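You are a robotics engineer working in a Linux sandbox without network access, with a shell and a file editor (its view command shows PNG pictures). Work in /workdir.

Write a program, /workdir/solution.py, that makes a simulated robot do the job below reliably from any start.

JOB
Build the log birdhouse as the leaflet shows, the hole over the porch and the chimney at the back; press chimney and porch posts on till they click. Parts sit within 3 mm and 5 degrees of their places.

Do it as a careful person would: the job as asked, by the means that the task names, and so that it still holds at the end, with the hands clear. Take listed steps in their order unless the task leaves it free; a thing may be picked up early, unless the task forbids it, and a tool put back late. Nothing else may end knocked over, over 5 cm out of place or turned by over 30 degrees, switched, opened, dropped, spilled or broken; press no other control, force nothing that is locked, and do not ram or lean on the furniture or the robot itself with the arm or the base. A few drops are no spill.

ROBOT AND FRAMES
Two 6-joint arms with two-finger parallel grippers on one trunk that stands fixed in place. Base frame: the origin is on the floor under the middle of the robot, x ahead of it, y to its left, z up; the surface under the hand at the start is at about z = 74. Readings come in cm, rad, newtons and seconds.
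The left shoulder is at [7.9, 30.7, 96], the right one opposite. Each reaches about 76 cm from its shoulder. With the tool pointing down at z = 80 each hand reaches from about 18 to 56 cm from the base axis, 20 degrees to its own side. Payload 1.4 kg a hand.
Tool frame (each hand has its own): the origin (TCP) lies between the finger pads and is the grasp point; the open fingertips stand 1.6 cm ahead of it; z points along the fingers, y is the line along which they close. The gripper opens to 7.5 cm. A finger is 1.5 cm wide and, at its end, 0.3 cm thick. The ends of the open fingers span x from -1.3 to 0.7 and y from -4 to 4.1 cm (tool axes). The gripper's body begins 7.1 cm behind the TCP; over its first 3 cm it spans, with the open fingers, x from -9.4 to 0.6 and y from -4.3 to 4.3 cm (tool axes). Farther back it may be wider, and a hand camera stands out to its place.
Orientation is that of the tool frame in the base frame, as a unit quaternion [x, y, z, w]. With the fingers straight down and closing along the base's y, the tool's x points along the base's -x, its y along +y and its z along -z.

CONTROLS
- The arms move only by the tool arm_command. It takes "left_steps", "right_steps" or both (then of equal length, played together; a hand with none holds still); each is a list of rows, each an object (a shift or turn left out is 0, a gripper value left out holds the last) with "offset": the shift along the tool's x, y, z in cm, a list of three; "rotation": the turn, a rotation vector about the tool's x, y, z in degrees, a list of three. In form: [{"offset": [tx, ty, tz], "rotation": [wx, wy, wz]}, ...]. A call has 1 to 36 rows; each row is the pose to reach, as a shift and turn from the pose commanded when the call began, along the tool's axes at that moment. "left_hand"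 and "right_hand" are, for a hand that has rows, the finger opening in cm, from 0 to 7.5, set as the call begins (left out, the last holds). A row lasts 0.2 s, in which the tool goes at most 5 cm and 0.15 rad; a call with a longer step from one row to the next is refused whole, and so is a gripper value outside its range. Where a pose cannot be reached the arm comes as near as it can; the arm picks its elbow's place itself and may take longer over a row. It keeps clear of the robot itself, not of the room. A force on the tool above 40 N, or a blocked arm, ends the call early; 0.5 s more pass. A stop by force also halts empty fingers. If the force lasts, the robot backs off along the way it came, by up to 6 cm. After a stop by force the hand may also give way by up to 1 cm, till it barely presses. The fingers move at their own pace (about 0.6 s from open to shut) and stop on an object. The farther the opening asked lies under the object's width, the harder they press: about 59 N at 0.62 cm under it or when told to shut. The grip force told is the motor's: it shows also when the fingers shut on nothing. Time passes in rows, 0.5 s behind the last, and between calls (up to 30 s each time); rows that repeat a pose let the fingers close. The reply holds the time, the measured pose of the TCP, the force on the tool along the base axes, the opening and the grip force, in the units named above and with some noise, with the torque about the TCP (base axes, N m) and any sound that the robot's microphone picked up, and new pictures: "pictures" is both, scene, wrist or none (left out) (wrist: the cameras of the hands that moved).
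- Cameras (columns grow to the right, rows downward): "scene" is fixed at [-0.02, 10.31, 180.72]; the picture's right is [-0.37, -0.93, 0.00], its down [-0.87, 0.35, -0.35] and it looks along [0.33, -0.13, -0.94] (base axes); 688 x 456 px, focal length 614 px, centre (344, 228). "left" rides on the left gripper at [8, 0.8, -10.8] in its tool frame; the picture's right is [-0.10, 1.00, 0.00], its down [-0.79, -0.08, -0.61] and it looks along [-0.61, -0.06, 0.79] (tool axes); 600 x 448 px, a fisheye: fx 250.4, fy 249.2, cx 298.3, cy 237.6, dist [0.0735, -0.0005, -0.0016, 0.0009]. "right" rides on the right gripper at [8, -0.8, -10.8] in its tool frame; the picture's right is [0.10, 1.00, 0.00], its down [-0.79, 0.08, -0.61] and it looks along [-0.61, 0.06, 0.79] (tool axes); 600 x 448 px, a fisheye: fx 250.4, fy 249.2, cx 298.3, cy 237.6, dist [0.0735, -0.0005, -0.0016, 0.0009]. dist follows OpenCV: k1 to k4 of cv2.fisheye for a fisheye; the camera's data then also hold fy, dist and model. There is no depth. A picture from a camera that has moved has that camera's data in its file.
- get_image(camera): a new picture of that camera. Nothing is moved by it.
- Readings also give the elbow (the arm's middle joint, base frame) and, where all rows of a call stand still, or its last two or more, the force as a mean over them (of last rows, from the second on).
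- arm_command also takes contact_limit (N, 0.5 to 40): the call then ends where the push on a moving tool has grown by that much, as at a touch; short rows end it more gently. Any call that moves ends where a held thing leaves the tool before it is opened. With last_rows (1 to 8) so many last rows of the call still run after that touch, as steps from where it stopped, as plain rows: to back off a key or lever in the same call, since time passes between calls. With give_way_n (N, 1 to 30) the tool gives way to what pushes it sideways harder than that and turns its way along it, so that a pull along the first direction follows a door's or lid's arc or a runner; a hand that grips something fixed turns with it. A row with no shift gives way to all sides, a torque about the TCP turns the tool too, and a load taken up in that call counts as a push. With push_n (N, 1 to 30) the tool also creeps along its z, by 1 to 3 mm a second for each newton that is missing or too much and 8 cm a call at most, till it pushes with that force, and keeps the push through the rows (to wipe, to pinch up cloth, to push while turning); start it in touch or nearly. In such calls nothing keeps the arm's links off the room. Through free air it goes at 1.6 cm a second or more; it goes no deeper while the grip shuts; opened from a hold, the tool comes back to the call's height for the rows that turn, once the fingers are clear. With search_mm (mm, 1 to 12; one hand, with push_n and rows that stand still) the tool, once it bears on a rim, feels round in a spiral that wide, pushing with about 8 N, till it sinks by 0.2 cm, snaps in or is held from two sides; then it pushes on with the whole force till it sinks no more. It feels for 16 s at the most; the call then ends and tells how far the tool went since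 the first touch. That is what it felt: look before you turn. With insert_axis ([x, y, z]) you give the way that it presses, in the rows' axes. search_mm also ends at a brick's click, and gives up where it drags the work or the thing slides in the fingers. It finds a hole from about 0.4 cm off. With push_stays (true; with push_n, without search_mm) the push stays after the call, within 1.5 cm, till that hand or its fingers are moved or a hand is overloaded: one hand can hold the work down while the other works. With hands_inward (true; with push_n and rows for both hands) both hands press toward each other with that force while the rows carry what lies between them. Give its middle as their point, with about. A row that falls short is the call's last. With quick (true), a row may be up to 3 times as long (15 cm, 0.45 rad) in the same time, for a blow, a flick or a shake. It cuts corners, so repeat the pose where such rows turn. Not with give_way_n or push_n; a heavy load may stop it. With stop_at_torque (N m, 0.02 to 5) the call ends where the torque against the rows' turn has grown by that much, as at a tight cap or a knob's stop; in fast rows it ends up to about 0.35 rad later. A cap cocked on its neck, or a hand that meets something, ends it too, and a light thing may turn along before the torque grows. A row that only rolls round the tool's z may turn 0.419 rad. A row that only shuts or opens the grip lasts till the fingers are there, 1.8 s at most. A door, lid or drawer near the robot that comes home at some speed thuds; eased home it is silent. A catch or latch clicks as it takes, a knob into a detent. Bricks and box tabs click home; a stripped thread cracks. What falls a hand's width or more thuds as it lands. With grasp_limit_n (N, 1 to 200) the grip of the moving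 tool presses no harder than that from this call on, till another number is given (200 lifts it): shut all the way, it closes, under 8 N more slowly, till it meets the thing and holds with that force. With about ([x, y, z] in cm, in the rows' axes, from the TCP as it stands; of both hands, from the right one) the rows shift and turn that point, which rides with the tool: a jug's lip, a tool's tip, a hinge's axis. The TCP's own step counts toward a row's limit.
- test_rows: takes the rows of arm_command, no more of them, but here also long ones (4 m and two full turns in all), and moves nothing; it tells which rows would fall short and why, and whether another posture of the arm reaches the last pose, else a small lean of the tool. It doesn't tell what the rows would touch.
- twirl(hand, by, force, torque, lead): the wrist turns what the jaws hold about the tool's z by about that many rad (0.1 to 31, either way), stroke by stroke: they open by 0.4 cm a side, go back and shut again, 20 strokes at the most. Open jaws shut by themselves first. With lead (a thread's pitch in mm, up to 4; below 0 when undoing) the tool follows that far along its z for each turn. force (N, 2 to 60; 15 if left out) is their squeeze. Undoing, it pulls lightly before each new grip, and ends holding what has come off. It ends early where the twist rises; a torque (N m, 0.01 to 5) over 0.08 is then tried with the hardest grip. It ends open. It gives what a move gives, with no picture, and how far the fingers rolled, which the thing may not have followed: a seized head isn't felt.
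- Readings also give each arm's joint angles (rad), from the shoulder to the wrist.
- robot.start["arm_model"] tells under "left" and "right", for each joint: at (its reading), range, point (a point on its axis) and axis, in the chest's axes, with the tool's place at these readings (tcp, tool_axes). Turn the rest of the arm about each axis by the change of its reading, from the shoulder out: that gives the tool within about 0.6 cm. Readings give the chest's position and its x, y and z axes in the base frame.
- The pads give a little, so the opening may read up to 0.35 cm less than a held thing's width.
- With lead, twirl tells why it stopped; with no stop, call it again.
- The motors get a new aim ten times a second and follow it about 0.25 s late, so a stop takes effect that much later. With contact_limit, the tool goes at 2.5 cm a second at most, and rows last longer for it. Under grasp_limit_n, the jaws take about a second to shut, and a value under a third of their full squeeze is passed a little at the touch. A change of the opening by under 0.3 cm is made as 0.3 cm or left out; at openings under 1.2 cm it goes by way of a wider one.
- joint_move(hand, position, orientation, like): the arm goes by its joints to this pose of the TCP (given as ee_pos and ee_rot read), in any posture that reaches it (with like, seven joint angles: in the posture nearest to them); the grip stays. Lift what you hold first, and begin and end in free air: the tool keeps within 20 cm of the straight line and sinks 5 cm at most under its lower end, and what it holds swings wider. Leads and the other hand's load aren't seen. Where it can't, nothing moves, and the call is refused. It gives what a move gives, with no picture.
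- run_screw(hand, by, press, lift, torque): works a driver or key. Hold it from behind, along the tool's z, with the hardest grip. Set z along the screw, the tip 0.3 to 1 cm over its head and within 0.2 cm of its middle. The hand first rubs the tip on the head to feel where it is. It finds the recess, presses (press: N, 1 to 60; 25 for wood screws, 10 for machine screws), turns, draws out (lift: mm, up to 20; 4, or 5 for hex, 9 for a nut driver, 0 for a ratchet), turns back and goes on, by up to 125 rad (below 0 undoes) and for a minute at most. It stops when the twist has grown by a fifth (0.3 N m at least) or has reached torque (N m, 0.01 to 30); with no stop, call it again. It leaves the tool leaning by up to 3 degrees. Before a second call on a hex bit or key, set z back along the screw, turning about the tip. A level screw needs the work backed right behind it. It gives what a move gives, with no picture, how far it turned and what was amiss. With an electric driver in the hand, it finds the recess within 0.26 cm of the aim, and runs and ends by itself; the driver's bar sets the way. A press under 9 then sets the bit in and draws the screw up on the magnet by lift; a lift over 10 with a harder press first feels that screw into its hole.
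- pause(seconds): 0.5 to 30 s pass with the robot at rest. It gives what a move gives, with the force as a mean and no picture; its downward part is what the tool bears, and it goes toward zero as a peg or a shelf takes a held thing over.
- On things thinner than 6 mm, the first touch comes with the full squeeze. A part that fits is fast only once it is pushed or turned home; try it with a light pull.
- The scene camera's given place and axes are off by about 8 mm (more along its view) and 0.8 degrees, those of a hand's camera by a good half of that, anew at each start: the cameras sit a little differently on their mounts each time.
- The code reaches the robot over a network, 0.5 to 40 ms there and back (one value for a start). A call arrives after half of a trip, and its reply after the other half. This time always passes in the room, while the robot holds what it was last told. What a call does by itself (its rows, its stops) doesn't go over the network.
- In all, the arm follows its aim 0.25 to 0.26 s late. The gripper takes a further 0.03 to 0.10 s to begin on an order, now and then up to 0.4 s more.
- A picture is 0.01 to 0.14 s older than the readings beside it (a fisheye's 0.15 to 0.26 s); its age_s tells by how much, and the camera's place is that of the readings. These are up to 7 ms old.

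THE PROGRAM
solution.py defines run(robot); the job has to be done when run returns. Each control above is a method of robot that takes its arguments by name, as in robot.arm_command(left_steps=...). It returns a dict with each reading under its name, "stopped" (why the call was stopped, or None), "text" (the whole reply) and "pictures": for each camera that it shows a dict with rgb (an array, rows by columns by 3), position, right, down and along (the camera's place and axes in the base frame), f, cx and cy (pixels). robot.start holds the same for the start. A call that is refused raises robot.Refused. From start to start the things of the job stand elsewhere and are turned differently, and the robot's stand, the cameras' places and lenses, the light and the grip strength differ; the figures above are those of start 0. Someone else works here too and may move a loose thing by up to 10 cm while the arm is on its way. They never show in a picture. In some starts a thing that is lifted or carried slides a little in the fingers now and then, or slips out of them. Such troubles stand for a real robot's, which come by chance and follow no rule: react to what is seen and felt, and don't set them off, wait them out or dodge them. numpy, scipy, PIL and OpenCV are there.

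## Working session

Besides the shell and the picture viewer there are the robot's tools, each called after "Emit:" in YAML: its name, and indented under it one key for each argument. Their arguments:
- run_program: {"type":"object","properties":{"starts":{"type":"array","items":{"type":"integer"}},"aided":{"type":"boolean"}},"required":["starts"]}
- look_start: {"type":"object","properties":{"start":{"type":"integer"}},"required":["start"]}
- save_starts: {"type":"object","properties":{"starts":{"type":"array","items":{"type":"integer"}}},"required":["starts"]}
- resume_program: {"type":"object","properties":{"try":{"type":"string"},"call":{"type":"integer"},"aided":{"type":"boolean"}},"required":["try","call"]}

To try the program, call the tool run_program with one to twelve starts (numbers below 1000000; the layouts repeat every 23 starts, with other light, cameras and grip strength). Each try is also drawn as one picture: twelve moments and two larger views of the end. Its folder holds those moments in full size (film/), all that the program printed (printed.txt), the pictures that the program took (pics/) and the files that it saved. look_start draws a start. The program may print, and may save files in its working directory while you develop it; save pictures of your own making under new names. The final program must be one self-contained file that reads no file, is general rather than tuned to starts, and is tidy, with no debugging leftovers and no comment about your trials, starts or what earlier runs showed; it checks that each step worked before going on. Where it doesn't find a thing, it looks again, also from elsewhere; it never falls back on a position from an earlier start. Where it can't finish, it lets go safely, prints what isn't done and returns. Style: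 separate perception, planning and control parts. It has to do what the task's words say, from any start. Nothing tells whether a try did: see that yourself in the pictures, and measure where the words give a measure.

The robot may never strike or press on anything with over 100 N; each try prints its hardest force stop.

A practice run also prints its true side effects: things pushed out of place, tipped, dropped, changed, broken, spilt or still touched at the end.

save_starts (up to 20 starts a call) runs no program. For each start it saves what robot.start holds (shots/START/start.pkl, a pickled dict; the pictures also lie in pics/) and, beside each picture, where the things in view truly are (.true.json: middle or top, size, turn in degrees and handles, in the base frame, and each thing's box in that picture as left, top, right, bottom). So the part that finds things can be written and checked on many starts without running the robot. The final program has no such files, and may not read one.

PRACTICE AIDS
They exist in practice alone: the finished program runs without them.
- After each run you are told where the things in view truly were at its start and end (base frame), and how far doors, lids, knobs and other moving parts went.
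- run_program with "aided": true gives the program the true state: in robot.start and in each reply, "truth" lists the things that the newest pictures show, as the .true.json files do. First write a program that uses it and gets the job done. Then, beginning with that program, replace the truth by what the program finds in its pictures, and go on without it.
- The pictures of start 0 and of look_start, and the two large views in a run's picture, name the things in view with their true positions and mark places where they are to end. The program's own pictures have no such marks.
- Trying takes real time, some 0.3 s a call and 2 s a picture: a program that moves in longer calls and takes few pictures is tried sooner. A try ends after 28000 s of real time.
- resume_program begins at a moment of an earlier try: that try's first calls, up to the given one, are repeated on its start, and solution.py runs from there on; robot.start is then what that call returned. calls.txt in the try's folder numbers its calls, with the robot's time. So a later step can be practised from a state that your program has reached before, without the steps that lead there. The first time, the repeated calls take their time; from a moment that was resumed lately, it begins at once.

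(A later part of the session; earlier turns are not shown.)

```bash
cd /workdir && sed -n 1698,1742p solution.py; sed -n 1883,1945p solution.py; sed -n 2175,2195p solution.py; grep -n "def visib\|def hidden\|def seen_share\|def best_views\|def sight_part\|def other_length\|def has_gone\|def among_neighbours" solution.py; sed -n 2860,2945p solution.py
```

```text
class Room:
    """What the arms keep clear of: known things, foreign ground of unknown height, and holds that failed.

    Ghosts are parts that are being looked for, at the places where they were last seen.
    """

    def __init__(self, things, ground=None, failed=(), ghosts=()):
        self.things, self.ground, self.failed, self.ghosts = list(things), ground, failed, list(ghosts)

    def without(self, *things):
        return Room([thing for thing in self.things if thing not in things], self.ground, self.failed, self.ghosts)

    def with_(self, *things):
        return Room(self.things + list(things), self.ground, self.failed, self.ghosts)

    def reluctance(self, model, tools):
        """Extra cost of tool poses that are much like those of failed holds."""
        costs = np.zeros(tools.shape[:-2])
        for hold in (hold for hold in self.failed if hold.model is model):
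            near = norm(tools[..., :3, 3] - hold.tool[:3, 3]) < 3.0
            alike = (tools[..., :3, :3] * hold.tool[:3, :3]).sum((-1, -2)) > 1 + 2 * np.cos(18 * DEG)
            costs += 3.5 * near * alike
        return costs

    def clearance(self, tools, limb, limit=TRANSIT_MARGIN):
        """For each tool pose, how far the arm stays from known things and from foreign ground."""
        hand = self.free(apply(tools, limb.balls[:, :3]), limb.balls[:, 3], limit, body=True)
        return np.minimum(hand, self.free(*limb.model.link_balls(tools), limit))

    def free(self, centres, radii, limit, body=False):
        """For each set of balls, how far it stays from known things and from foreign ground."""
        points = centres.reshape(-1, 3)
        radii = np.resize(radii, len(points))
        free = np.minimum(points[:, Z] - TABLE, radii + limit)
        low, high = points.min(0) - radii.max() - limit, points.max(0) + radii.max() + limit
        if body and low[X] < ROBOT_BODY.high[X]:
            free = ROBOT_BODY.distance(points, free)
        for thing in self.things + self.ghosts:
            corners = apply(thing.pose, thing.shape.corners)
            if (corners.min(0) < high).all() and (corners.max(0) > low).all():
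                free = thing.shape.distance(apply(inverse(thing.pose), points), free)
        foreign = radii + limit if self.ground is None else self.ground.from_foreign(points)
        both = np.minimum(np.stack([free, foreign], -1) - radii[:, None], limit)
        return both.reshape(centres.shape[:-1] + (2,)).min(-2)

def reach_costs(model, tools, rise, downward=0.35):
    """How awkward tool poses are for an arm, also when raised; infinite where it can't get."""
    costs = np.full(tools.shape[:-2], np.inf)
    likely = (tools[..., Z, Z] < -downward) & (norm(tools[..., :2, 3] - model.base[:2]) < 76)
    angles, reach = model.angles_for(tools[likely])
    reach = np.minimum(reach, model.angles_for(raised(tools[likely], rise))[1])
    fine = (reach > 0.05) & (angles[:, 2] < 140 * DEG)
    costs[likely] = np.where(fine, 0.12 / np.maximum(reach, 0.05) + 0.15 * (angles[:, 4:] ** 2).sum(1), np.inf)
    return costs


class Hold:
    """One arm's hand on a part at one place."""

    def __init__(self, model, thing, tool, width, opening, cost):
        self.model, self.thing, self.tool = model, thing, tool
        self.width, self.opening, self.cost = width, opening, cost

    @property
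    def grip(self):
        return inverse(self.thing.pose) @ self.tool


def find_holds(models, room, thing, rise=HOVER, only=None, grips=None):
    """The best clear hold for each arm and grip, keyed by both; the room includes the thing."""
    grips, holds, only = grips or GRIPS[thing.kind], {}, only and set(only)
    poses = thing.pose @ thing.kind.symmetries
    tools = poses[:, None] @ grips.tools
    for model in models:
        costs = reach_costs(model, tools, rise) + room.reluctance(model, tools)
        if only is not None:
            costs[:, [(model, index) not in only for index in range(len(grips.costs))]] = np.inf
        for width in np.unique(grips.widths):
            which = np.argwhere(np.isfinite(costs) & (grips.widths == width))
            for spare, penalty in ((1.7, 0), (1.2, 0.3), (0.8, 1.0)):
                if not len(which):
                    break
                way = raised(tools[tuple(which.T)], np.linspace(0, rise, int(rise / 3) + 2)[:, None])
                clear = room.clearance(way, Limb(model, width + spare), 1.0).min(0)
                for (side, index), (known, foreign) in zip(which, clear):
                    cost = costs[side, index] + penalty + 4 * max(0.15 - known, 0) + 0.7 * (1 - foreign)
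                    best = holds.get((model, index))
                    if known > 0 and (best is None or cost < best.cost):
                        holds[model, index] = Hold(model, thing.at(poses[side]), tools[side, index], width,
                                                   width + spare, cost)
                which = which[(clear[:, 0] < 0.15) & (clear[:, 0] > -0.6)]
    return holds


class Move:
    """Takes a part with one hold and sets it down elsewhere with the same grip, unless it has no give."""

    def __init__(self, thing, take, give, cost):
        self.thing, self.take, self.give, self.cost = thing, take, give, cost


def direct_move(thing, takes, gives):
    costs = GRIPS[thing.kind].costs
    moves = [Move(thing, take, gives[key], take.cost + gives[key].cost + costs[key[1]])
             for key, take in takes.items() if key in gives]
    return min(moves, key=lambda move: move.cost, default=None)


def plan_delivery(models, room, candidates, goal, rise):
    """The next move that brings one of the candidates toward a goal, and whether it gets there."""
    gives = candidates and firm_holds(models, room, goal, rise)
    if not gives:
        return None, False
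    takes = {thing: find_holds(models, room, thing) for thing in candidates}
    direct = min(filter(None, (direct_move(thing, takes[thing], gives) for thing in candidates)),
                 key=lambda move: move.cost, default=None)
    if direct and direct.cost < 4 + REGRIP:
        return direct, True
    graspable = sorted((t for t in candidates if takes[t]),
                       key=lambda t: (on_its_side(t), min(hold.cost for hold in takes[t].values())))
    stopovers = (plan_righting(models, room, thing, takes[thing], [goal]) if on_its_side(thing) else
                 plan_lifting(thing, takes[thing]) if lies_flat(thing) else
                 plan_stopover(models, room, thing, takes[thing], gives, [goal]) for thing in graspable)
    stopover = next(filter(None, stopovers), None)
    if direct and (stopover is None or direct.cost < stopover.cost + 1):
        return direct, True
    return stopover, False


746:    def hidden(self, points, things, own=None):
995:def best_views(views, thing, others, count):
1271:def other_length(views, log, others):
1374:def has_gone(view, thing, others):
1406:def sight_part(view, thing, others):
1457:def among_neighbours(view, thing, house, loose):
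        rise = TABLE + DOWEL_TOP + 2.5 - hold.tool[Z, 3]
        self.travel(arm, raised(hold.tool, rise), hold.opening)
        view = arm.look()
        self.check_surroundings(view)
        seen = self.locate_house(view)
        if gap(seen, way[0])[0] > 1.5:
            raise Changed("the floor stands otherwise than planned for")
        if self.grasp(arm, seen @ grip, hold.width):
            arm.slide(floor_way(self.floor.pose, way[-1], 30) @ inverse(self.floor.pose) @ raised(seen, 0.15) @ grip)
            self.move_house(level(self.floor.at(arm.tool @ inverse(grip))))
        self.house_seen = False
        arm.set_opening(hold.opening)
        arm.glide(raised(arm.tool, rise), step=0.8)
        self.locate_house(arm.look())

    # ---- Building -----------------------------------------------------------

    def open_seats(self):
        """The seats of the leaflet's first step that is not done."""
        return next(seats for seats in ([seat for seat in step if seat not in self.built] for step in LEAFLET) if seats)

    def fill(self, seats):
        """Makes the next move toward filling one of the seats; a part that lies on another goes first."""
        for seat, propped_only in itertools.product(seats, (True, False)):
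            candidates = [thing for thing in self.loose if thing.kind is seat.kind and thing.propped >= propped_only]
            move, final = plan_delivery(self.models, self.room, candidates, seat.on(self.floor.pose), seat.entry + 2.2)
            if final:
                return self.insert(self.pick(move.thing, move.take), seat, move.give)
            if move:
                return self.carry_out(move)
        self.make_way(seats[0])

    def make_way(self, seat):
        """Moves a loose part that keeps the hands from a seat or from its part; failing that, the house."""
        goal, rise = seat.on(self.floor.pose), seat.entry + 2.2
        tests = [(goal, lambda room: firm_holds(self.models, room, goal, rise))]
        tests += [(thing, lambda room, thing=thing: plan_delivery(self.models, room, [thing], goal, rise)[0])
                  for thing in self.loose if thing.kind is seat.kind]
        for target, is_free in tests:
            move = None if is_free(self.room) else plan_unblocking(self.models, self.room, self.loose, target, is_free)
            if move:
                return self.carry_out(move)
        self.sited, self.survey_due = False, True
        raise Trouble(f"there is no way to bring a {seat.kind.name} to its place")

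    def hand_over(self, arm):
        """Goes on with a part that is still in the hand: to the other hand, to its seat, or else to the table."""
        try:
            self.see_held(arm, arm.look())
        except Trouble:
            return self.put_down(arm)
        change = held_edgewise(arm.held) and plan_change_of_hands(self.room, arm.model, self.other(arm).model, arm.held)
        if change:
            return self.change_hands(arm, *change)
        for seat in (seat for seat in self.open_seats() if seat.kind is arm.held.kind and (self.sited or self.built)):
            hold = hold_as_it_is(arm.model, self.room, arm.held, arm.grip_width + 0.12, seat.on(self.floor.pose),
                                 seat.entry + 2.2)
            if hold and not self.room.reluctance(arm.model, hold.tool):
                return self.insert(arm, seat, hold)
        self.put_down(arm)

    def take_aim(self, arm, seat, place):
        """Where the held part should go and where it is, from one picture of both the part and the house."""
        view = arm.look()
        part = self.see_held(arm, view)
        house = self.house_at(self.locate_house(view, [part]))
        bearer = house.pop(self.house.index(self.built.get(seat.bearer, self.floor)))
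        return sight_closely(view, bearer, house + [part]) @ place, part

    def line_up(self, arm, seat, place, planned, nearer):
        """Brings the held part just over its dowels or peg, so much nearer to the camera than they seem to be.

        Returns the tool pose that seats it.
        """
        tool, probe = planned, pose(p=nearer * unit(planned[:3, X] * (1, 1, 0)))
        for height in (1.0, 0.6, 0.6, 0.6):
            tool, before = probe @ self.take_aim(arm, seat, place)[0] @ inverse(arm.held.pose), tool
            distance, angle = gap(tool, before)
            if height < 1 and distance < 0.25 and angle < 1.5 * DEG:
                break
            if distance > 0.8 or angle > 4 * DEG:
                goal = seat.on(self.floor.pose)
                if not hold_as_it_is(arm.model, self.room, arm.held, arm.grip_width, goal, seat.entry):
                    raise Trouble(f"the {seat.kind.name} has slid too far in the hand")
                arm.glide(raised(tool, seat.entry + 1.6))
            arm.glide(raised(tool, seat.entry + height + 0.3))
```

```bash
cd /workdir && sed -n 715,790p solution.py; sed -n 995,1005p solution.py; sed -n 1406,1418p solution.py; sed -n 1799,1882p solution.py; grep -n "^REGRIP\|^HOVER" solution.py; sed -n 2015,2046p solution.py; sed -n 2158,2174p solution.py; grep -n "find_holds(" solution.py
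```

```text
    def _tones(self):
        red, green, blue = np.moveaxis(self.rgb.astype(np.float32), 2, 0)
        tones = np.dstack([(red + green + blue) / 3, red - blue, 1.5 * green - 0.75 * (red + blue)])
        return (cv2.GaussianBlur(tones, (0, 0), 0.6) * self.TONE_STEPS).round().astype(np.int16)

    def _colours(self):
        smooth = cv2.GaussianBlur(self.rgb.astype(np.float32), (0, 0), 0.8)
        red, green, blue = np.moveaxis(np.log(smooth + 15) - 0.6 * np.log(268 - smooth), 2, 0)
        tint = np.dstack([red - blue, green - (red + blue) / 2, (red + green + blue) / 3])
        spots = np.array(list(itertools.product(np.arange(30, 62), np.arange(-45, 46), [TABLE])))
        spots = self.project(spots[self.shows(spots)])
        spots = spots[np.unique(spots // 8, axis=0, return_index=True)[1]]
        seen = sample(tint, spots[None])[0] if len(spots) > 50 else tint[self.open > 0]
        table = np.median(seen[seen[:, 0] <= np.median(seen[:, 0])], axis=0)
        tint[..., 2] -= table[2]
        tint[..., :2] -= table[:2] * np.exp(0.5 * np.minimum(tint[..., 2:], 0))
        bare = (cv2.inRange(np.abs(tint), (0, 0, 0), (0.22, 0.08, 0.5)) & self.open).astype(np.float32)
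        local = cv2.resize(np.dstack([tint * bare[..., None], bare]), None, fx=0.25, fy=0.25,
                           interpolation=cv2.INTER_AREA)
        local = cv2.resize(cv2.GaussianBlur(local, (0, 0), 6), self.open.shape[::-1])
        warmth, greenness, light = np.moveaxis(tint - local[..., :3] / (local[..., 3:] + 0.02), 2, 0)
        green = ramp(greenness - 0.3 * np.maximum(warmth, 0), 0.12, 0.24) * (1 - ramp(light, 0.9, 1.3))
        warm, bright = ramp(warmth, 0.18, 0.34), ramp(light, 0.2, 0.45)
        solid = np.maximum.reduce([warm, green, bright])
        red = ramp(-greenness - 0.15 * warmth, 0.04, 0.11) * ramp(warmth, 0.1, 0.25)
        red = cv2.morphologyEx(red, cv2.MORPH_CLOSE, cv2.getStructuringElement(cv2.MORPH_ELLIPSE, (7, 7)))
        colours = [np.maximum(warm, bright) * (1 - green), green, bright * (1 - ramp(warmth, 0.5, 0.75)), red, solid]
        return np.dstack([(colour * self.COLOUR_STEPS).round().astype(np.uint8) for colour in colours])

    def hidden(self, points, things, own=None):
        """Which points lie behind any of the things."""
        hidden = np.zeros(len(points), bool)
        for thing in things:
            into, rest = inverse(thing.pose), np.flatnonzero(~hidden)
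            grow, short = (-0.01, 0.05) if thing is own else (0.04, 0.3)
            hidden[rest] = thing.shape.hides(apply(into, self.eye), apply(into, points[rest]), grow, short)
        return hidden


class Edges:
    """Model edge points of one rigid body that a view should show, and where it shows them."""

    def __init__(self, view, points, tangents, clarity=1.0):
        self.view, self.points, self.tangents, self.clarity = view, points, tangents, clarity

    @classmethod
    def of(cls, view, body, others):
        """The edges of a body, which is a list of things; the first one gives the frame."""
        points, tangents, clarity = [], [], []
        for thing in body:
            shape = thing.shape
            toward = unit(apply(inverse(thing.pose), view.eye) - shape.points)
            facing = np.sort([(toward * shape.left).sum(1), (toward * shape.right).sum(1)], axis=0)
            keep = np.flatnonzero((facing[1] > 0) & ((facing[0] <= 0) | shape.sharp & (facing[0] > 0.25)))
            keep = keep[view.shows(apply(thing.pose, shape.points[keep]))]
            keep = keep[norm(apply(thing.pose, shape.points[keep]) - view.eye) > 8]
            keep = keep[~view.hidden(apply(thing.pose, shape.points[keep]), list(body) + list(others), thing)]
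            local = inverse(body[0].pose) @ thing.pose
            points.append(apply(local, shape.points[keep]))
            tangents.append(shape.tangents[keep] @ local[:3, :3].T)
            clarity.append(shape.clarity[keep])
        return cls(view, np.vstack(points), np.vstack(tangents), np.concatenate(clarity))

    def search(self, relative, reach):
        """Finds the picture's edge near each point, for the body at a pose in the camera's frame."""
        expected = self.view.pixels_of(apply(relative, self.points))
        stretch = 100 * (self.view.pixels_of(apply(relative, self.points + 0.01 * self.tangents)) - expected)
        along, self.weights = unit(stretch), self.clarity * np.clip(norm(stretch) / 2.5, 0.4, 3)
        self.normals = along[:, ::-1] * (-1, 1)
        offsets = np.arange(-reach - 1.5, reach + 1.6, 0.5)
        slope = self._slopes(expected, along, offsets)
        before, here, after = slope[:, :-2], slope[:, 1:-1], slope[:, 2:]
        merit = here * (here >= before) * (here > after) * np.exp(-0.5 * (offsets[2:-2] / (0.62 * reach)) ** 2)
        best = np.arange(len(merit)), merit.argmax(1)
def best_views(views, thing, others, count):
    """The views that show a thing largest and most fully."""
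    probes = apply(thing.pose, thing.kind.hull.points[::3])
    probes += 0.15 * (thing.middle - probes)
    rated = []
    for view in views:
        shown = view.shows(probes)
        if shown.mean() > 0.3:
            shown[shown] = ~view.hidden(probes[shown], others)
            offset = view.eye - thing.middle
            rated.append((shown.mean() ** 2 * (0.3 + unit(offset)[Z]) / norm(offset) ** 2, view))
def sight_part(view, thing, others):
    """Fits a loose part in a close view.

    A log may also have rolled over; a post may have turned, or lie the other way round, which shows on its side.
    """
    def fit(guess):
        return fit_part([view], guess, others, NEARBY * (2, 2, 0.8, 1, 1, 4), COARSE)

    if thing.kind is CHIMNEY:
        return BrickMatch([view], thing, others)
    best = fit(thing)
    if thing.kind in LOGS:
        flat = level(thing) @ inverse(rest_of(thing))
class Grips:
    """The ways to hold a kind of part: tool poses in its frame, widths and costs.

    The firm ones serve for building, the makeshift ones only to fetch a part nearer.
    """

    def __init__(self, firm, makeshift=()):
        firm = list(firm)
        tools, self.widths, self.costs = map(np.array, zip(*firm, *makeshift))
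        self.tools, self.firm = tools @ TIP, np.arange(len(tools)) < len(firm)
        self.costs[~self.firm] += 2.5


def tips_at(x, y, lowest, yaw, pitch):
    """The fingertips over a point, with their lower corner at a height."""
    return aim((x, y, lowest + 0.47 * abs(np.sin(pitch * DEG))), yaw, pitch)


def grips_along(places, lowest, width, yaw=0):
    """Grips from above on the sides of a part that runs along its x, or at a yaw to that."""
    for place, pitch in itertools.product(places, range(-20, 60, 5)):
        cost = 0.4 * abs(place) + ((pitch - 15) / 35) ** 2
        yield spin(Z, yaw * DEG) @ tips_at(place, 0, lowest, 0, pitch), width, cost


def makeshift_grips_on_log(shape):
    """By the end, with one finger in the notch, which also serves to roll it; and across a log that has rolled."""
    for end, pitch in itertools.product((1, -1), (-38, -25, 10, 25, 35, 45, 52)):
        yield tips_at(end * (shape.high[X] - 0.6), 0.15 * np.sign(pitch), 0.58, 90, pitch), LOG_END, 0.5
    for tool, width, cost in grips_along((0, 1.5, -1.5), -0.6, 2.0):
        yield spin(X, np.pi / 2) @ tool, width, cost
    for roll, pitch in itertools.product((51, -51), range(-15, 50, 10)):
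        yield spin(X, roll * DEG) @ tips_at(0, 0, -0.4, 0, pitch), 2.27, 1.0


def grips_on_flat_gable():
    """From its base to its apex, which the open jaws only just span."""
    for yaw, pitch in itertools.product((0, 180), range(-10, 50, 10)):
        yield inverse(LYING_FLAT) @ tips_at(0, 0, 0.3, yaw, pitch), GABLE_TOP, ((pitch - 20) / 20) ** 2


def grips_on_roof_peg():
    for yaw, pitch in itertools.product(range(0, 360, 30), (20, 35, 50)):
        yield tips_at(0, CHIMNEY_Y, RIDGE + 0.25, yaw, pitch) @ shift(-0.2), 0.6, 0.0


def grips_on_stub(height, width, depth):
    """Grips on a small upright part; laid on its side, it is met at a pitch 90 degrees less."""
    for pitch in range(40, 75, 5):
        yield aim((0, 0, height), 0, pitch) @ shift(z=depth), width, ((pitch - 55) / 15) ** 2


def grips_on_lying_stub(shape):
    """Grips along a small lying part, a little skew to it, and from end to end."""
    length, width = shape.high[Z], 2 * shape.high[X]
    upright = shift(z=0.45 * length) @ spin(Y, -np.pi / 2)
    for pitch in (0, 20, 35, 44, 49):
        for way, skew in itertools.product((0, 180), (0, 18, -18, 35, -35)):
            tips = tips_at(0, 0, -0.36 * width, way + skew, pitch)
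            yield upright @ tips, width + abs(skew) / 22, (skew / 20) ** 2 - 2
        for way in (1, -1):
            yield upright @ tips_at(0.05 * length, way * pitch / 120, -0.38 * width, way * 90, pitch), length, 0.0


def grips_on_sills():
    for x, yaw in itertools.product((DOWEL_X, -DOWEL_X), (90, -90)):
        for tool, width, cost in grips_along((-5.3, -4.6, -0.7, 0, 0.7, 1.4, 2.1), 0.12, 2.0, yaw):
            yield shift(x, HOUSE_Y, PLATE) @ tool, width, cost


LONG_GRIPS = Grips(grips_along((0, 1, -1, 2, -2), -0.6, 2.0), makeshift_grips_on_log(LONG_SHAPE))
SHORT_GRIPS = Grips(grips_along((0, 1, -1), -0.6, 2.0), makeshift_grips_on_log(SHORT_SHAPE))
GABLE_GRIPS = Grips(grips_along((0.3,), 5.0, 1.6), grips_on_flat_gable())
SHOULDER_GRIPS = Grips(grips_along((3.4, -3.4), 2.2, 1.6))      # on a gable whose middle the other hand holds
GRIPS = {
    FLOOR: Grips(grips_on_sills()),
    LONG_PLAIN: LONG_GRIPS, LONG_GREEN: LONG_GRIPS, SHORT_PLAIN: SHORT_GRIPS, SHORT_GREEN: SHORT_GRIPS,
    FRONT_GABLE: GABLE_GRIPS, BACK_GABLE: GABLE_GRIPS,
    ROOF: Grips(itertools.chain(*(grips_along((0.3, -0.7), 8.75, 1.8, yaw) for yaw in (90, -90))), grips_on_roof_peg()),
    CHIMNEY: Grips(grips_on_stub(1.55, 2.5, 0.6), grips_on_lying_stub(CHIMNEY_SHAPE)),
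    POST: Grips(grips_on_stub(2.2, 1.6, 0.24), grips_on_lying_stub(POST_SHAPE)),
}


1667:HOVER = 3.5                     # height over a grip from which the hand looks and comes down
2012:REGRIP = 3.0                    # cost of setting a part down and taking it again
def plan_stopover(models, room, thing, takes, gives, keep_off=(), rest=None):
    """The first move of the cheapest way to the gives by way of the table; without gives, just out of the way."""
    rest = rest_of(thing) if rest is None else rest
    spots, others = Spots(models, room, thing, rest, keep_off, GRIPS[thing.kind]), room.without(thing)
    if not spots.things:
        return None
    if gives:
        last = spots.cheapest({key: hold.cost for key, hold in gives.items()}) + REGRIP
        onward = np.minimum(last, spots.cheapest({key: (c + last).min() for key, c in spots.costs.items()}) + REGRIP)
    else:
        last, onward = None, 0.03 * norm(np.array([spot.middle for spot in spots.things]) - thing.middle)
    total, moves = spots.cheapest({key: hold.cost for key, hold in takes.items()}) + onward, []
    poses = np.array([spot.pose for spot in spots.things])
    for _ in range(25):
        best = total.argmin()
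        if np.isinf(total[best]) or len(moves) == 3:
            break
        spot = spots.things[best]
        holds = find_holds(models, others.with_(spot), spot, only=[*takes, *gives])
        move, later = direct_move(thing, takes, holds), onward[best]
        if gives and later == last[best]:
            second = direct_move(spot, holds, gives)
            later = second.cost + REGRIP if second else np.inf
        if move and np.isfinite(later):
            move.cost += later + spots.crowding[best]
            moves.append(move)
        distance, angle = gap(poses, spot.pose)
        total[(distance < 4) & (angle < 0.6)] = np.inf
    return min(moves, key=lambda move: move.cost, default=None)


def on_its_side(thing):
def firm_holds(models, room, goal, rise):
    firm = itertools.product(models, np.flatnonzero(GRIPS[goal.kind].firm))
    return find_holds(models, room.with_(goal), goal, rise, only=list(firm))


def plan_unblocking(models, room, loose, target, is_free):
    """A move that takes away a loose part which keeps the hands from a target."""
    near = [thing for thing in loose if thing is not target and norm(thing.middle - target.middle) < 25]
    near.sort(key=lambda thing: norm(thing.middle - target.middle) - 2 * thing.middle[Z])
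    culprits = [thing for thing in near if is_free(room.without(thing))]
    for thing in culprits or (near if is_free(room.without(*near)) else []):
        move = plan_stopover(models, room, thing, find_holds(models, room, thing), {}, [bulk([target], 7), thing])
        if move:
            return move
    return None


1906:def find_holds(models, room, thing, rise=HOVER, only=None, grips=None):
2033:        holds = find_holds(models, others.with_(spot), spot, only=[*takes, *gives])
2127:    return find_holds([model], room.with_(goal), goal, rise, grips=present_grip(held, width)).get((model, 0))
2160:    return find_holds(models, room.with_(goal), goal, rise, only=list(firm))
2169:        move = plan_stopover(models, room, thing, find_holds(models, room, thing), {}, [bulk([target], 7), thing])
2180:    takes = {thing: find_holds(models, room, thing) for thing in candidates}
2274:        holds[thing] = list(find_holds(models, Room([thing] + later, room.ground), thing).values())
2275:    graspable = functools.cache(lambda thing: bool(find_holds(models, room, thing)))
2840:            takes = find_holds(self.models, self.room, thing)
```

```bash
cd /workdir && cat dev/hooks.py; cat dev/replay.py | head -70; cat /tmp/e.py; sed -n '/^class Shape/,/^class Kind/p' solution.py | head -120
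```

```text
# ---------------- development hooks (not part of the final program) ----------------
import pickle, time, traceback, os, sys
np.set_printoptions(precision=2, suppress=True, linewidth=200)
_LOG = open('log.txt', 'w'); _S = dict(calls=0, t=0.0, views=0, truth={})
def _log(*a): print(f"[{_S['calls']} {_S['t']:.0f}s]", *a, file=_LOG, flush=True)
_SHARED = {k.name: k for k in PARTS + [FLOOR]}; _SHARED.update({k.name + '.shape': k.shape for k in PARTS + [FLOOR]}); _SHARED.update({f'seat{i}': s for i, s in enumerate(SEATS)})
class _P(pickle.Pickler):
    def persistent_id(self, o):
        if isinstance(o, _Robot): return 'robot'
        if isinstance(o, (Kind, Shape, Seat)): return next((n for n, v in _SHARED.items() if v is o), None)
class _U(pickle.Unpickler):
    def find_class(self, m, n): return globals()[n] if n in globals() and not m.startswith('numpy') else super().find_class(m, n)
    def persistent_load(self, n): return _S.get('robot') if n == 'robot' else _SHARED[n]
def _dump(o, name):
    import types; m = sys.modules.setdefault(__name__, types.ModuleType(__name__)); m.__dict__.update({k: v for k, v in globals().items() if isinstance(v, type)})
    with open(name, 'wb') as f: _P(f).dump(o)
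class _Robot:
    def __init__(self, r): self.r, self.start, self.Refused = r, r.start, r.Refused
    def __getattr__(self, name):
        def call(**k):
            _S['calls'] += 1
            out = getattr(self.r, name)(**k); _S['t'] = out.get('t', _S['t'])
            if name == 'get_image' and out.get('truth'): _S['truth'] = out['truth']; pickle.dump(out['truth'], open(f"t{_S['calls']:04d}.pkl", 'wb'))
            if name == 'arm_command':
                side = 'left' if 'left_steps' in k else 'right'
                extra = [l for l in out['text'].split('\n') if not l.startswith(('left_', 'right_', 'left joints', 'right joints', 't:', 'chest', 'time'))]
                if _S.get('pressing'): _log('     F', out[side + '_ft_force'], read_pose(out, side)[:3, 3])
                opts = {a: b for a, b in k.items() if not a.endswith('_steps')}
                if out['stopped'] or opts or extra: _log('   cmd', side, len(k[side + '_steps']), opts, 'w', out[side + '_width'], 'F', out[side + '_ft_force'], out['stopped'] or '', ' | '.join(extra)[:400])
            if name == 'test_rows' and 'fall short' in out['text']: _log('   TEST', out['text'][:500].replace('\n', ' '), len(list(k.values())[0]))
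            return out
        return call
def _wrap(cls, name, before=None, after=None):
    f = getattr(cls, name)
    def g(self, *a, **k):
        if before: before(self, *a, **k)
        r = f(self, *a, **k)
        if after: after(self, r, *a, **k)
        return r
    setattr(cls, name, g)
def _wrapf(name, after):
    f = globals()[name]
    def g(*a, **k):
        t = time.process_time(); r = f(*a, **k); after(r, time.process_time() - t, *a, **k); return r
    globals()[name] = g
def _tw(A, B): return np.r_[B[:3, 3] - A[:3, 3], Rotation.from_matrix(B[:3, :3] @ A[:3, :3].T).as_rotvec() / DEG]
def _look(arm, v):
    _S['views'] += 1; b = _S.get('b'); s = {k: x for k, x in v.__dict__.items() if k not in ('_tones', '_colours', 'rgb', 'open')}
    _dump(dict(view=s, held=arm.held, house=b.house, loose=b.loose), f"v{_S['calls']:04d}.pkl"); _log('   look', arm.side, v.tool[:3, 3])
_wrap(Arm, 'look', after=_look)
def _moved(arm, r, tool, *a, **k):
    if not _S.get('in'): _log('     glide miss', _tw(tool, arm.tool), 'F', arm.reply[arm.side + '_ft_force'])
_wrap(Arm, 'glide', after=_moved)
def _s0(arm, *a): _S['in'] = _S['calls']
def _s1(arm, r, tool, *a): n = _S['calls'] - _S.pop('in'); _log('     settle', n, _tw(tool, arm.tool))
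_wrap(Arm, 'settle', _s0, _s1)
_wrapf('sight_part', lambda f, t, v, th, o: sys._getframe(2).f_code.co_name in ('see_loose', 'set_down', 'has_gone') and _log(f'   part {th.kind.name} sup {f.support:.2f}/{f.count}', _tw(th.pose, f.pose), f'{t:.1f}s'))
_bm = BrickMatch.__init__
def _brick(self, views, th, o):
    _bm(self, views, th, o)
    if sys._getframe(1).f_code.co_name == 'see_loose': _log(f'   part chimney joint {len(views)} sup {self.support:.2f}', _tw(th.pose, self.pose))
BrickMatch.__init__ = _brick
_wrapf('sight_held', lambda f, t, v, h: _log(f'   held sup {f.support:.2f}/{f.count}', to_twist(inverse(v.tool) @ f.pose @ inverse(h.pose)) * np.r_[1, 1, 1, [1 / DEG] * 3], f'{t:.1f}s'))
_wrapf('sight_house', lambda f, t, v, h, *a: _log(f'   house sup {f.support:.2f}/{f.count}', _tw(h[0].pose, f.pose), f'{t:.1f}s')) if 'sight_house' in globals() else 0
_wrapf('find_parts', lambda r, t, v, w, k, *g: _log('  find', ['PROPPED' for x in r[0] if x.propped] or '', len(v), 'views', {k.name: n for k, n in w.items()} if len(w) < 4 else len(w), 'found', len(r[0]), 'doubt', [(x.kind.name, x.middle[:2].round().tolist(), round(float(x.support), 2)) for x in r[1][:3]], f'{t:.1f}s'))
_wrapf('choose_site', lambda r, t, m, room, h, s, *a: _log('  site', h[0].pose[:2, 3], round(heading(h[0].pose) / DEG), '->', r and (r[0][:2, 3], round(heading(r[0]) / DEG), [x.kind.name for x in r[1]]), f'{t:.1f}s'))
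def _hold(h): return f"{h.model.side} {h.thing.middle[:2].round(1)} up {h.thing.pose[2, 2]:.1f} pitch {np.degrees(np.arcsin(-h.tool[2, 0])):.0f} w{h.width:.1f}/{h.opening:.1f} c{h.cost:.1f}"
_wrap(Builder, 'pick', lambda b, t, h: _log(' pick', t.kind.name, _hold(h)))
_wrap(Builder, 'set_down', lambda b, a, h: _log(' set_down', _hold(h)))
_wrap(Builder, 'insert', lambda b, a, s, h: _log(' insert', SEATS.index(s), _hold(h)))
_wrap(Builder, 'look_at', lambda b, p, *a, **k: _log(' look_at', p, a))
_wrap(Builder, 'slide_floor', lambda b, s: _log(' slide'))
def _misfit(r, t, *a):
    fr = sys._getframe(2)
    if fr.f_code.co_name == 'inspect_seat':
        s, f, b = (fr.f_locals[k] for k in ('seat', 'fit', 'self')); _log(f'   SEAT {SEATS.index(s)} sup {f.support:.2f}/{f.count}', np.array([]), _tw(s.on(b.floor.pose).pose, f.pose))
    _log('   misfit', np.array(r))
_wrapf('misfit', _misfit)
_wrap(Arm, 'press_down', lambda a, p, f: _log('   press', f, a.tool[:3, 3]), lambda a, r, p, f: _log('   pressed', a.clicked, a.tool[:3, 3]))
_wrap(Arm, 'sway_down', after=lambda a, r, t, *x: _log('     sway', x, _tw(t, a.tool), 'F', a.reply[a.side + '_ft_force']))
_wrap(Builder, 'line_up', lambda b, a, s, p, t, n: n and _log('   probe', n))
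def _ckpt(b):
    _log('STEP', 20 - len(b.todo)); b.ground and _dump((b, _S['calls']), f"ck{_S['calls']:04d}.pkl")
_wrap(Builder, 'step', _ckpt)
_init = Trouble.__init__
def _trouble(self, *a): Exception.__init__(self, *a); _log('TROUBLE', type(self).__name__, *a)
Trouble.__init__ = _trouble
_binit = Builder.__init__
def _builder(self, robot):
    if RESUME:
        b, _S['calls'] = _U(open(RESUME, 'rb')).load(); self.__dict__.update(b.__dict__); _fresh(self)
    else: _binit(self, robot)
    _S['b'] = self
Builder.__init__ = _builder
Thing.propped = False
def _fresh(b):
    if not hasattr(b.ground, 'stray_area'): b.ground.stray_area = (b.ground.inside > -14) & (b.ground.foreign > 0.6)
    for a in b.arms.values(): a.__dict__.setdefault('clicked', False)
    for k, v in dict(confirmed=[], vain_searches=0, surveys=0, tries=Counter(), too_high=[], house_seen=False, stuck=[], postponed=False, ghosts=[], survey_due=False).items(): b.__dict__.setdefault(k, v)
DROP, DROP_KINDS = 0.0, PARTS
_wrap(Builder, 'pick', after=lambda b, r, t, h: _S.update(fresh=True))
_play = Arm.play
def _dropping(arm, commands, opening=None):
    rng = _S.setdefault('rng', np.random.default_rng(int(abs(arm.robot.start['left_ee_pos'][0] * 100)) + _S['calls']))
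    if arm.held and len(commands) > 10 and _S.pop('fresh', False) and arm.held.kind in DROP_KINDS and rng.random() < DROP:
        k = int(rng.integers(4, 8)); _play(arm, commands[:k - 1]); _play(arm, commands[k - 1:k + 1], arm.opening + 1.0); _play(arm, commands[k:k + 1] * 2, 0)
        arm.relax(); raise Trouble(f'PRACTICE DROP of {arm.held.kind.name} at {arm.tool[:3, 3]}')
    return _play(arm, commands, opening)
Arm.play = _dropping
_wrap(Builder, 'recover', lambda b, t: isinstance(t, Trouble) or (_log('TROUBLE BUG', ''.join(traceback.format_exception(t))), print('BUG')))
_run = run
def run(robot):
    _S['robot'] = _Robot(robot)
    try: _run(_S['robot'])
    except Exception:
        _log(traceback.format_exc()); print(traceback.format_exc()[-300:])
    b = _S['b']; _log('END todo', len(b.todo)); print('todo', len(b.todo), 'calls', _S['calls'], 'cpu', round(time.process_time()))
# rebuild views and the first bearings of a final-build run from its pictures
from lib import *
import json
def pic(run,name):
    d=json.load(open(f'/workdir/runs/{run}/pics/{name}.json')); d['rgb']=np.ascontiguousarray(cv2.imread(f'/workdir/runs/{run}/pics/{name}.png')[...,::-1]); return d
def names(run,a,b): return [n for n in sorted((os.path.basename(f)[:-4] for f in glob.glob(f'/workdir/runs/{run}/pics/*t.png')),key=lambda n:int(n.split('_')[0])) if a<=int(n.split('_')[0])<=b]
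def view_of(models,run,name,opening=7.5):
    side=name.split('_')[1]; m=models[SIDES.index(side)]; p=pic(run,name); r=camera_pose(p)@inverse(m.given_mount)
    return View(m,{side+'_width':opening,side+'_ee_pos':r[:3,3],side+'_ee_rot':Rotation.from_matrix(r[:3,:3]).as_quat()},p)
def bearings(run,last):
    start=pickle.load(open(f'/workdir/shots/{run.split("start")[1]}/start.pkl','rb')); models=[ArmModel(start,s) for s in SIDES]; ns=names(run,1,last); info=[]
    for m in models:
        n=next(n for n in ns if m.side in n); info.append(measure_mount(m,[View(m,start,start['pictures'][m.side]),view_of(models,run,n,2.5)]))
    views=[view_of(models,run,n) for n in ns[2:]]
    floor=Calibration(models,info).run(views)
    found,doubt=find_parts(views,Counter(s.kind for s in SEATS),[floor])
    return models,floor,found,Ground(views,[floor]+found)
import sys
def sub(f,a,b,n=1):
    p='/workdir/'+f; s=open(p).read(); assert s.count(a)==n,(f,a[:60],s.count(a)); open(p,'w').write(s.replace(a,b))
def between(f,a,b,new):
    p='/workdir/'+f; s=open(p).read(); i=s.index(a); j=s.index(b,i); open(p,'w').write(s[:i]+new+s[j:])
G,K,R,P,L,C,J,H=['src/10_geometry.py','src/20_kit.py','src/30_robot.py','src/40_perception.py','src/50_planning.py','src/60_control.py','src/70_job.py','dev/hooks.py']
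class Shape:
    """A solid made of convex pieces, with points sampled along its edges.

    Rims are the round edges of holes, as (centre, normal, radius); creases are
    inner edges, as (end, end, normal, normal). Clarity tells from a point and its
    direction how well an edge shows in pictures, from 0 to 1. A point's tangent
    is as long as the stretch of edge that it stands for.
    """

    def __init__(self, pieces, rims=(), creases=(), step=0.3, clarity=lambda point, along: 1.0):
        self.pieces = [np.array(p, float) for p in pieces]
        faces = [self._faces(p) for p in self.pieces]
        most = max(map(len, faces))
        self.faces = np.array([np.vstack([f] + [f[:1]] * (most - len(f))) for f in faces])
        self.boxes = np.array([(p.min(0), p.max(0)) for p in self.pieces])
        self.low, self.high = self.boxes[:, 0].min(0), self.boxes[:, 1].max(0)
        self.middle = (self.low + self.high) / 2
        self.corners = np.vstack(self.pieces)
        self.radius = norm(self.corners - self.middle).max()
        rows = [row for k, f in enumerate(faces) for row in self._edge_samples(k, f, step)]
        rows += [row for rim in rims for row in self._rim_samples(*rim)]
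        for first, last, a, b in np.array(creases, float):
            points, tangent = self._line_samples(first, last, step)
            rows += [(point, tangent, a, b) for point in points]
        clarities = np.array([clarity(row[0], unit(row[1])) for row in rows])
        self.points, self.tangents, self.left, self.right = np.swapaxes(np.array(rows)[clarities > 0], 0, 1)
        self.clarity = clarities[clarities > 0]
        bend = (self.left * self.right).sum(1)
        self.sharp = (bend > 0.9999) | (bend < np.cos(55 * DEG))

    @staticmethod
    def _faces(corners):
        faces = []
        for face in ConvexHull(corners).equations:
            if all(np.abs(face - other).max() > 1e-3 for other in faces):
                faces.append(face)
        return np.array(faces)

    @staticmethod
    def _line_samples(first, last, step):
        count = int(norm(last - first) / step + 0.5)
        tangent = (last - first) / max(count, 1)
        return first + np.outer(np.arange(count) + 0.5, tangent), tangent

    def _edge_samples(self, k, faces, step):
        corners, others = self.pieces[k], np.delete(self.faces, k, axis=0)
        touching = np.abs(corners @ faces[:, :3].T + faces[:, 3]) < 1e-3
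        for i, j in itertools.combinations(range(len(faces)), 2):
            ends = corners[touching[:, i] & touching[:, j]]
            if len(ends) < 2:
                continue
            a, b = faces[i, :3], faces[j, :3]
            along = ends @ np.cross(a, b)
            points, tangent = self._line_samples(ends[along.argmin()], ends[along.argmax()], step)
            for u, v in ((a, b), (b, a)):
                beyond = points + 0.02 * unit(v - u * (u @ v)) - 0.004 * u
                outside = (others[..., :3] @ beyond.T + others[..., 3:]).max(1) > 0
                points = points[outside.all(0)]
            for point in points:
                yield point, tangent, a, b

    @staticmethod
    def _rim_samples(centre, normal, radius):
        normal = np.array(normal, float)
        a = unit(np.cross(normal, (0.3, 0.5, 0.7)))
        step = 2 * np.pi / max(14, int(20 * radius))
        for angle in np.arange(step / 2, 2 * np.pi, step):
            out = a * np.cos(angle) + np.cross(normal, a) * np.sin(angle)
            yield centre + radius * out, radius * step * np.cross(normal, out), normal, normal

    def distance(self, points, limit):
        """Lower bound of the distance to points given in the shape's frame, up to a limit for each."""
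        result, columns = np.zeros(len(points)) + limit, np.ascontiguousarray(points.T)
        close = np.flatnonzero(self._beyond((self.low, self.high), columns).max(0) < result)
        columns = columns[:, close]
        for faces, box in zip(self.faces, self.boxes) if len(close) else ():
            beyond = self._beyond(box, columns)
            inside = np.flatnonzero(beyond.max(0) < result[close])
            near, to_box = close[inside], norm(np.maximum(beyond[:, inside], 0).T)
            to_faces = (faces[:, :3] @ columns[:, inside] + faces[:, 3:]).max(0)
            result[near] = np.minimum(result[near], np.where(to_box > 0, np.maximum(to_faces, to_box), to_faces))
        return result

    @staticmethod
    def _beyond(box, columns):
        return np.maximum(box[0][:, None] - columns, columns - box[1][:, None])

    def hides(self, eye, points, grow, short):
        """Which points the shape hides from the eye, all in the shape's frame."""
        length = norm(points - eye)
        rays = unit(points - eye) + 1e-9
        a, b = (self.low - grow - eye) / rays, (self.high + grow - eye) / rays
        enter, leave = np.minimum(a, b).max(1), np.maximum(a, b).min(1)
        near = np.flatnonzero((enter < leave) & (enter < length) & (leave > 0))
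        hidden = np.zeros(len(points), bool)
        if len(near):
            slope = self.faces[..., :3] @ rays[near].T
            reach = (grow - self.faces[..., :3] @ eye - self.faces[..., 3])[..., None] / slope
            enter = np.where(slope < 0, reach, 0).max(1)
            leave = np.where(slope > 0, reach, np.inf).min(1)
            hidden[near] = (enter < np.minimum(leave, length[near] - short)).any(0)
        return hidden


# =============================================================================
# The kit: the parts' shapes, and their places as the leaflet shows them
# =============================================================================

TABLE = 74.0
PLATE = 1.6                     # thickness of the floor
HOUSE_Y = 2.4                   # middle of the walls on the floor; the porch is toward -y
DOWEL_X, DOWEL_Y, DOWEL_TOP = 5.5, 4.2, 10.8
NOTCH, LOG_END = 1.1, 1.2       # half the length of a log's notch, and the length of the end beyond it
GABLE_TOP = 7.33                # height of a gable's apex over its base
RIDGE, CHIMNEY_Y = 9.74, 3.88   # on the roof: top of the ridge beam, and the place of its peg
PORCH_PEGS = [(side * 5.04, -7.78) for side in (1, -1)]
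WARM, GREEN, BRIGHT, RED, SOLID = range(5)
HALF_TURN = spin(Z, np.pi)
```

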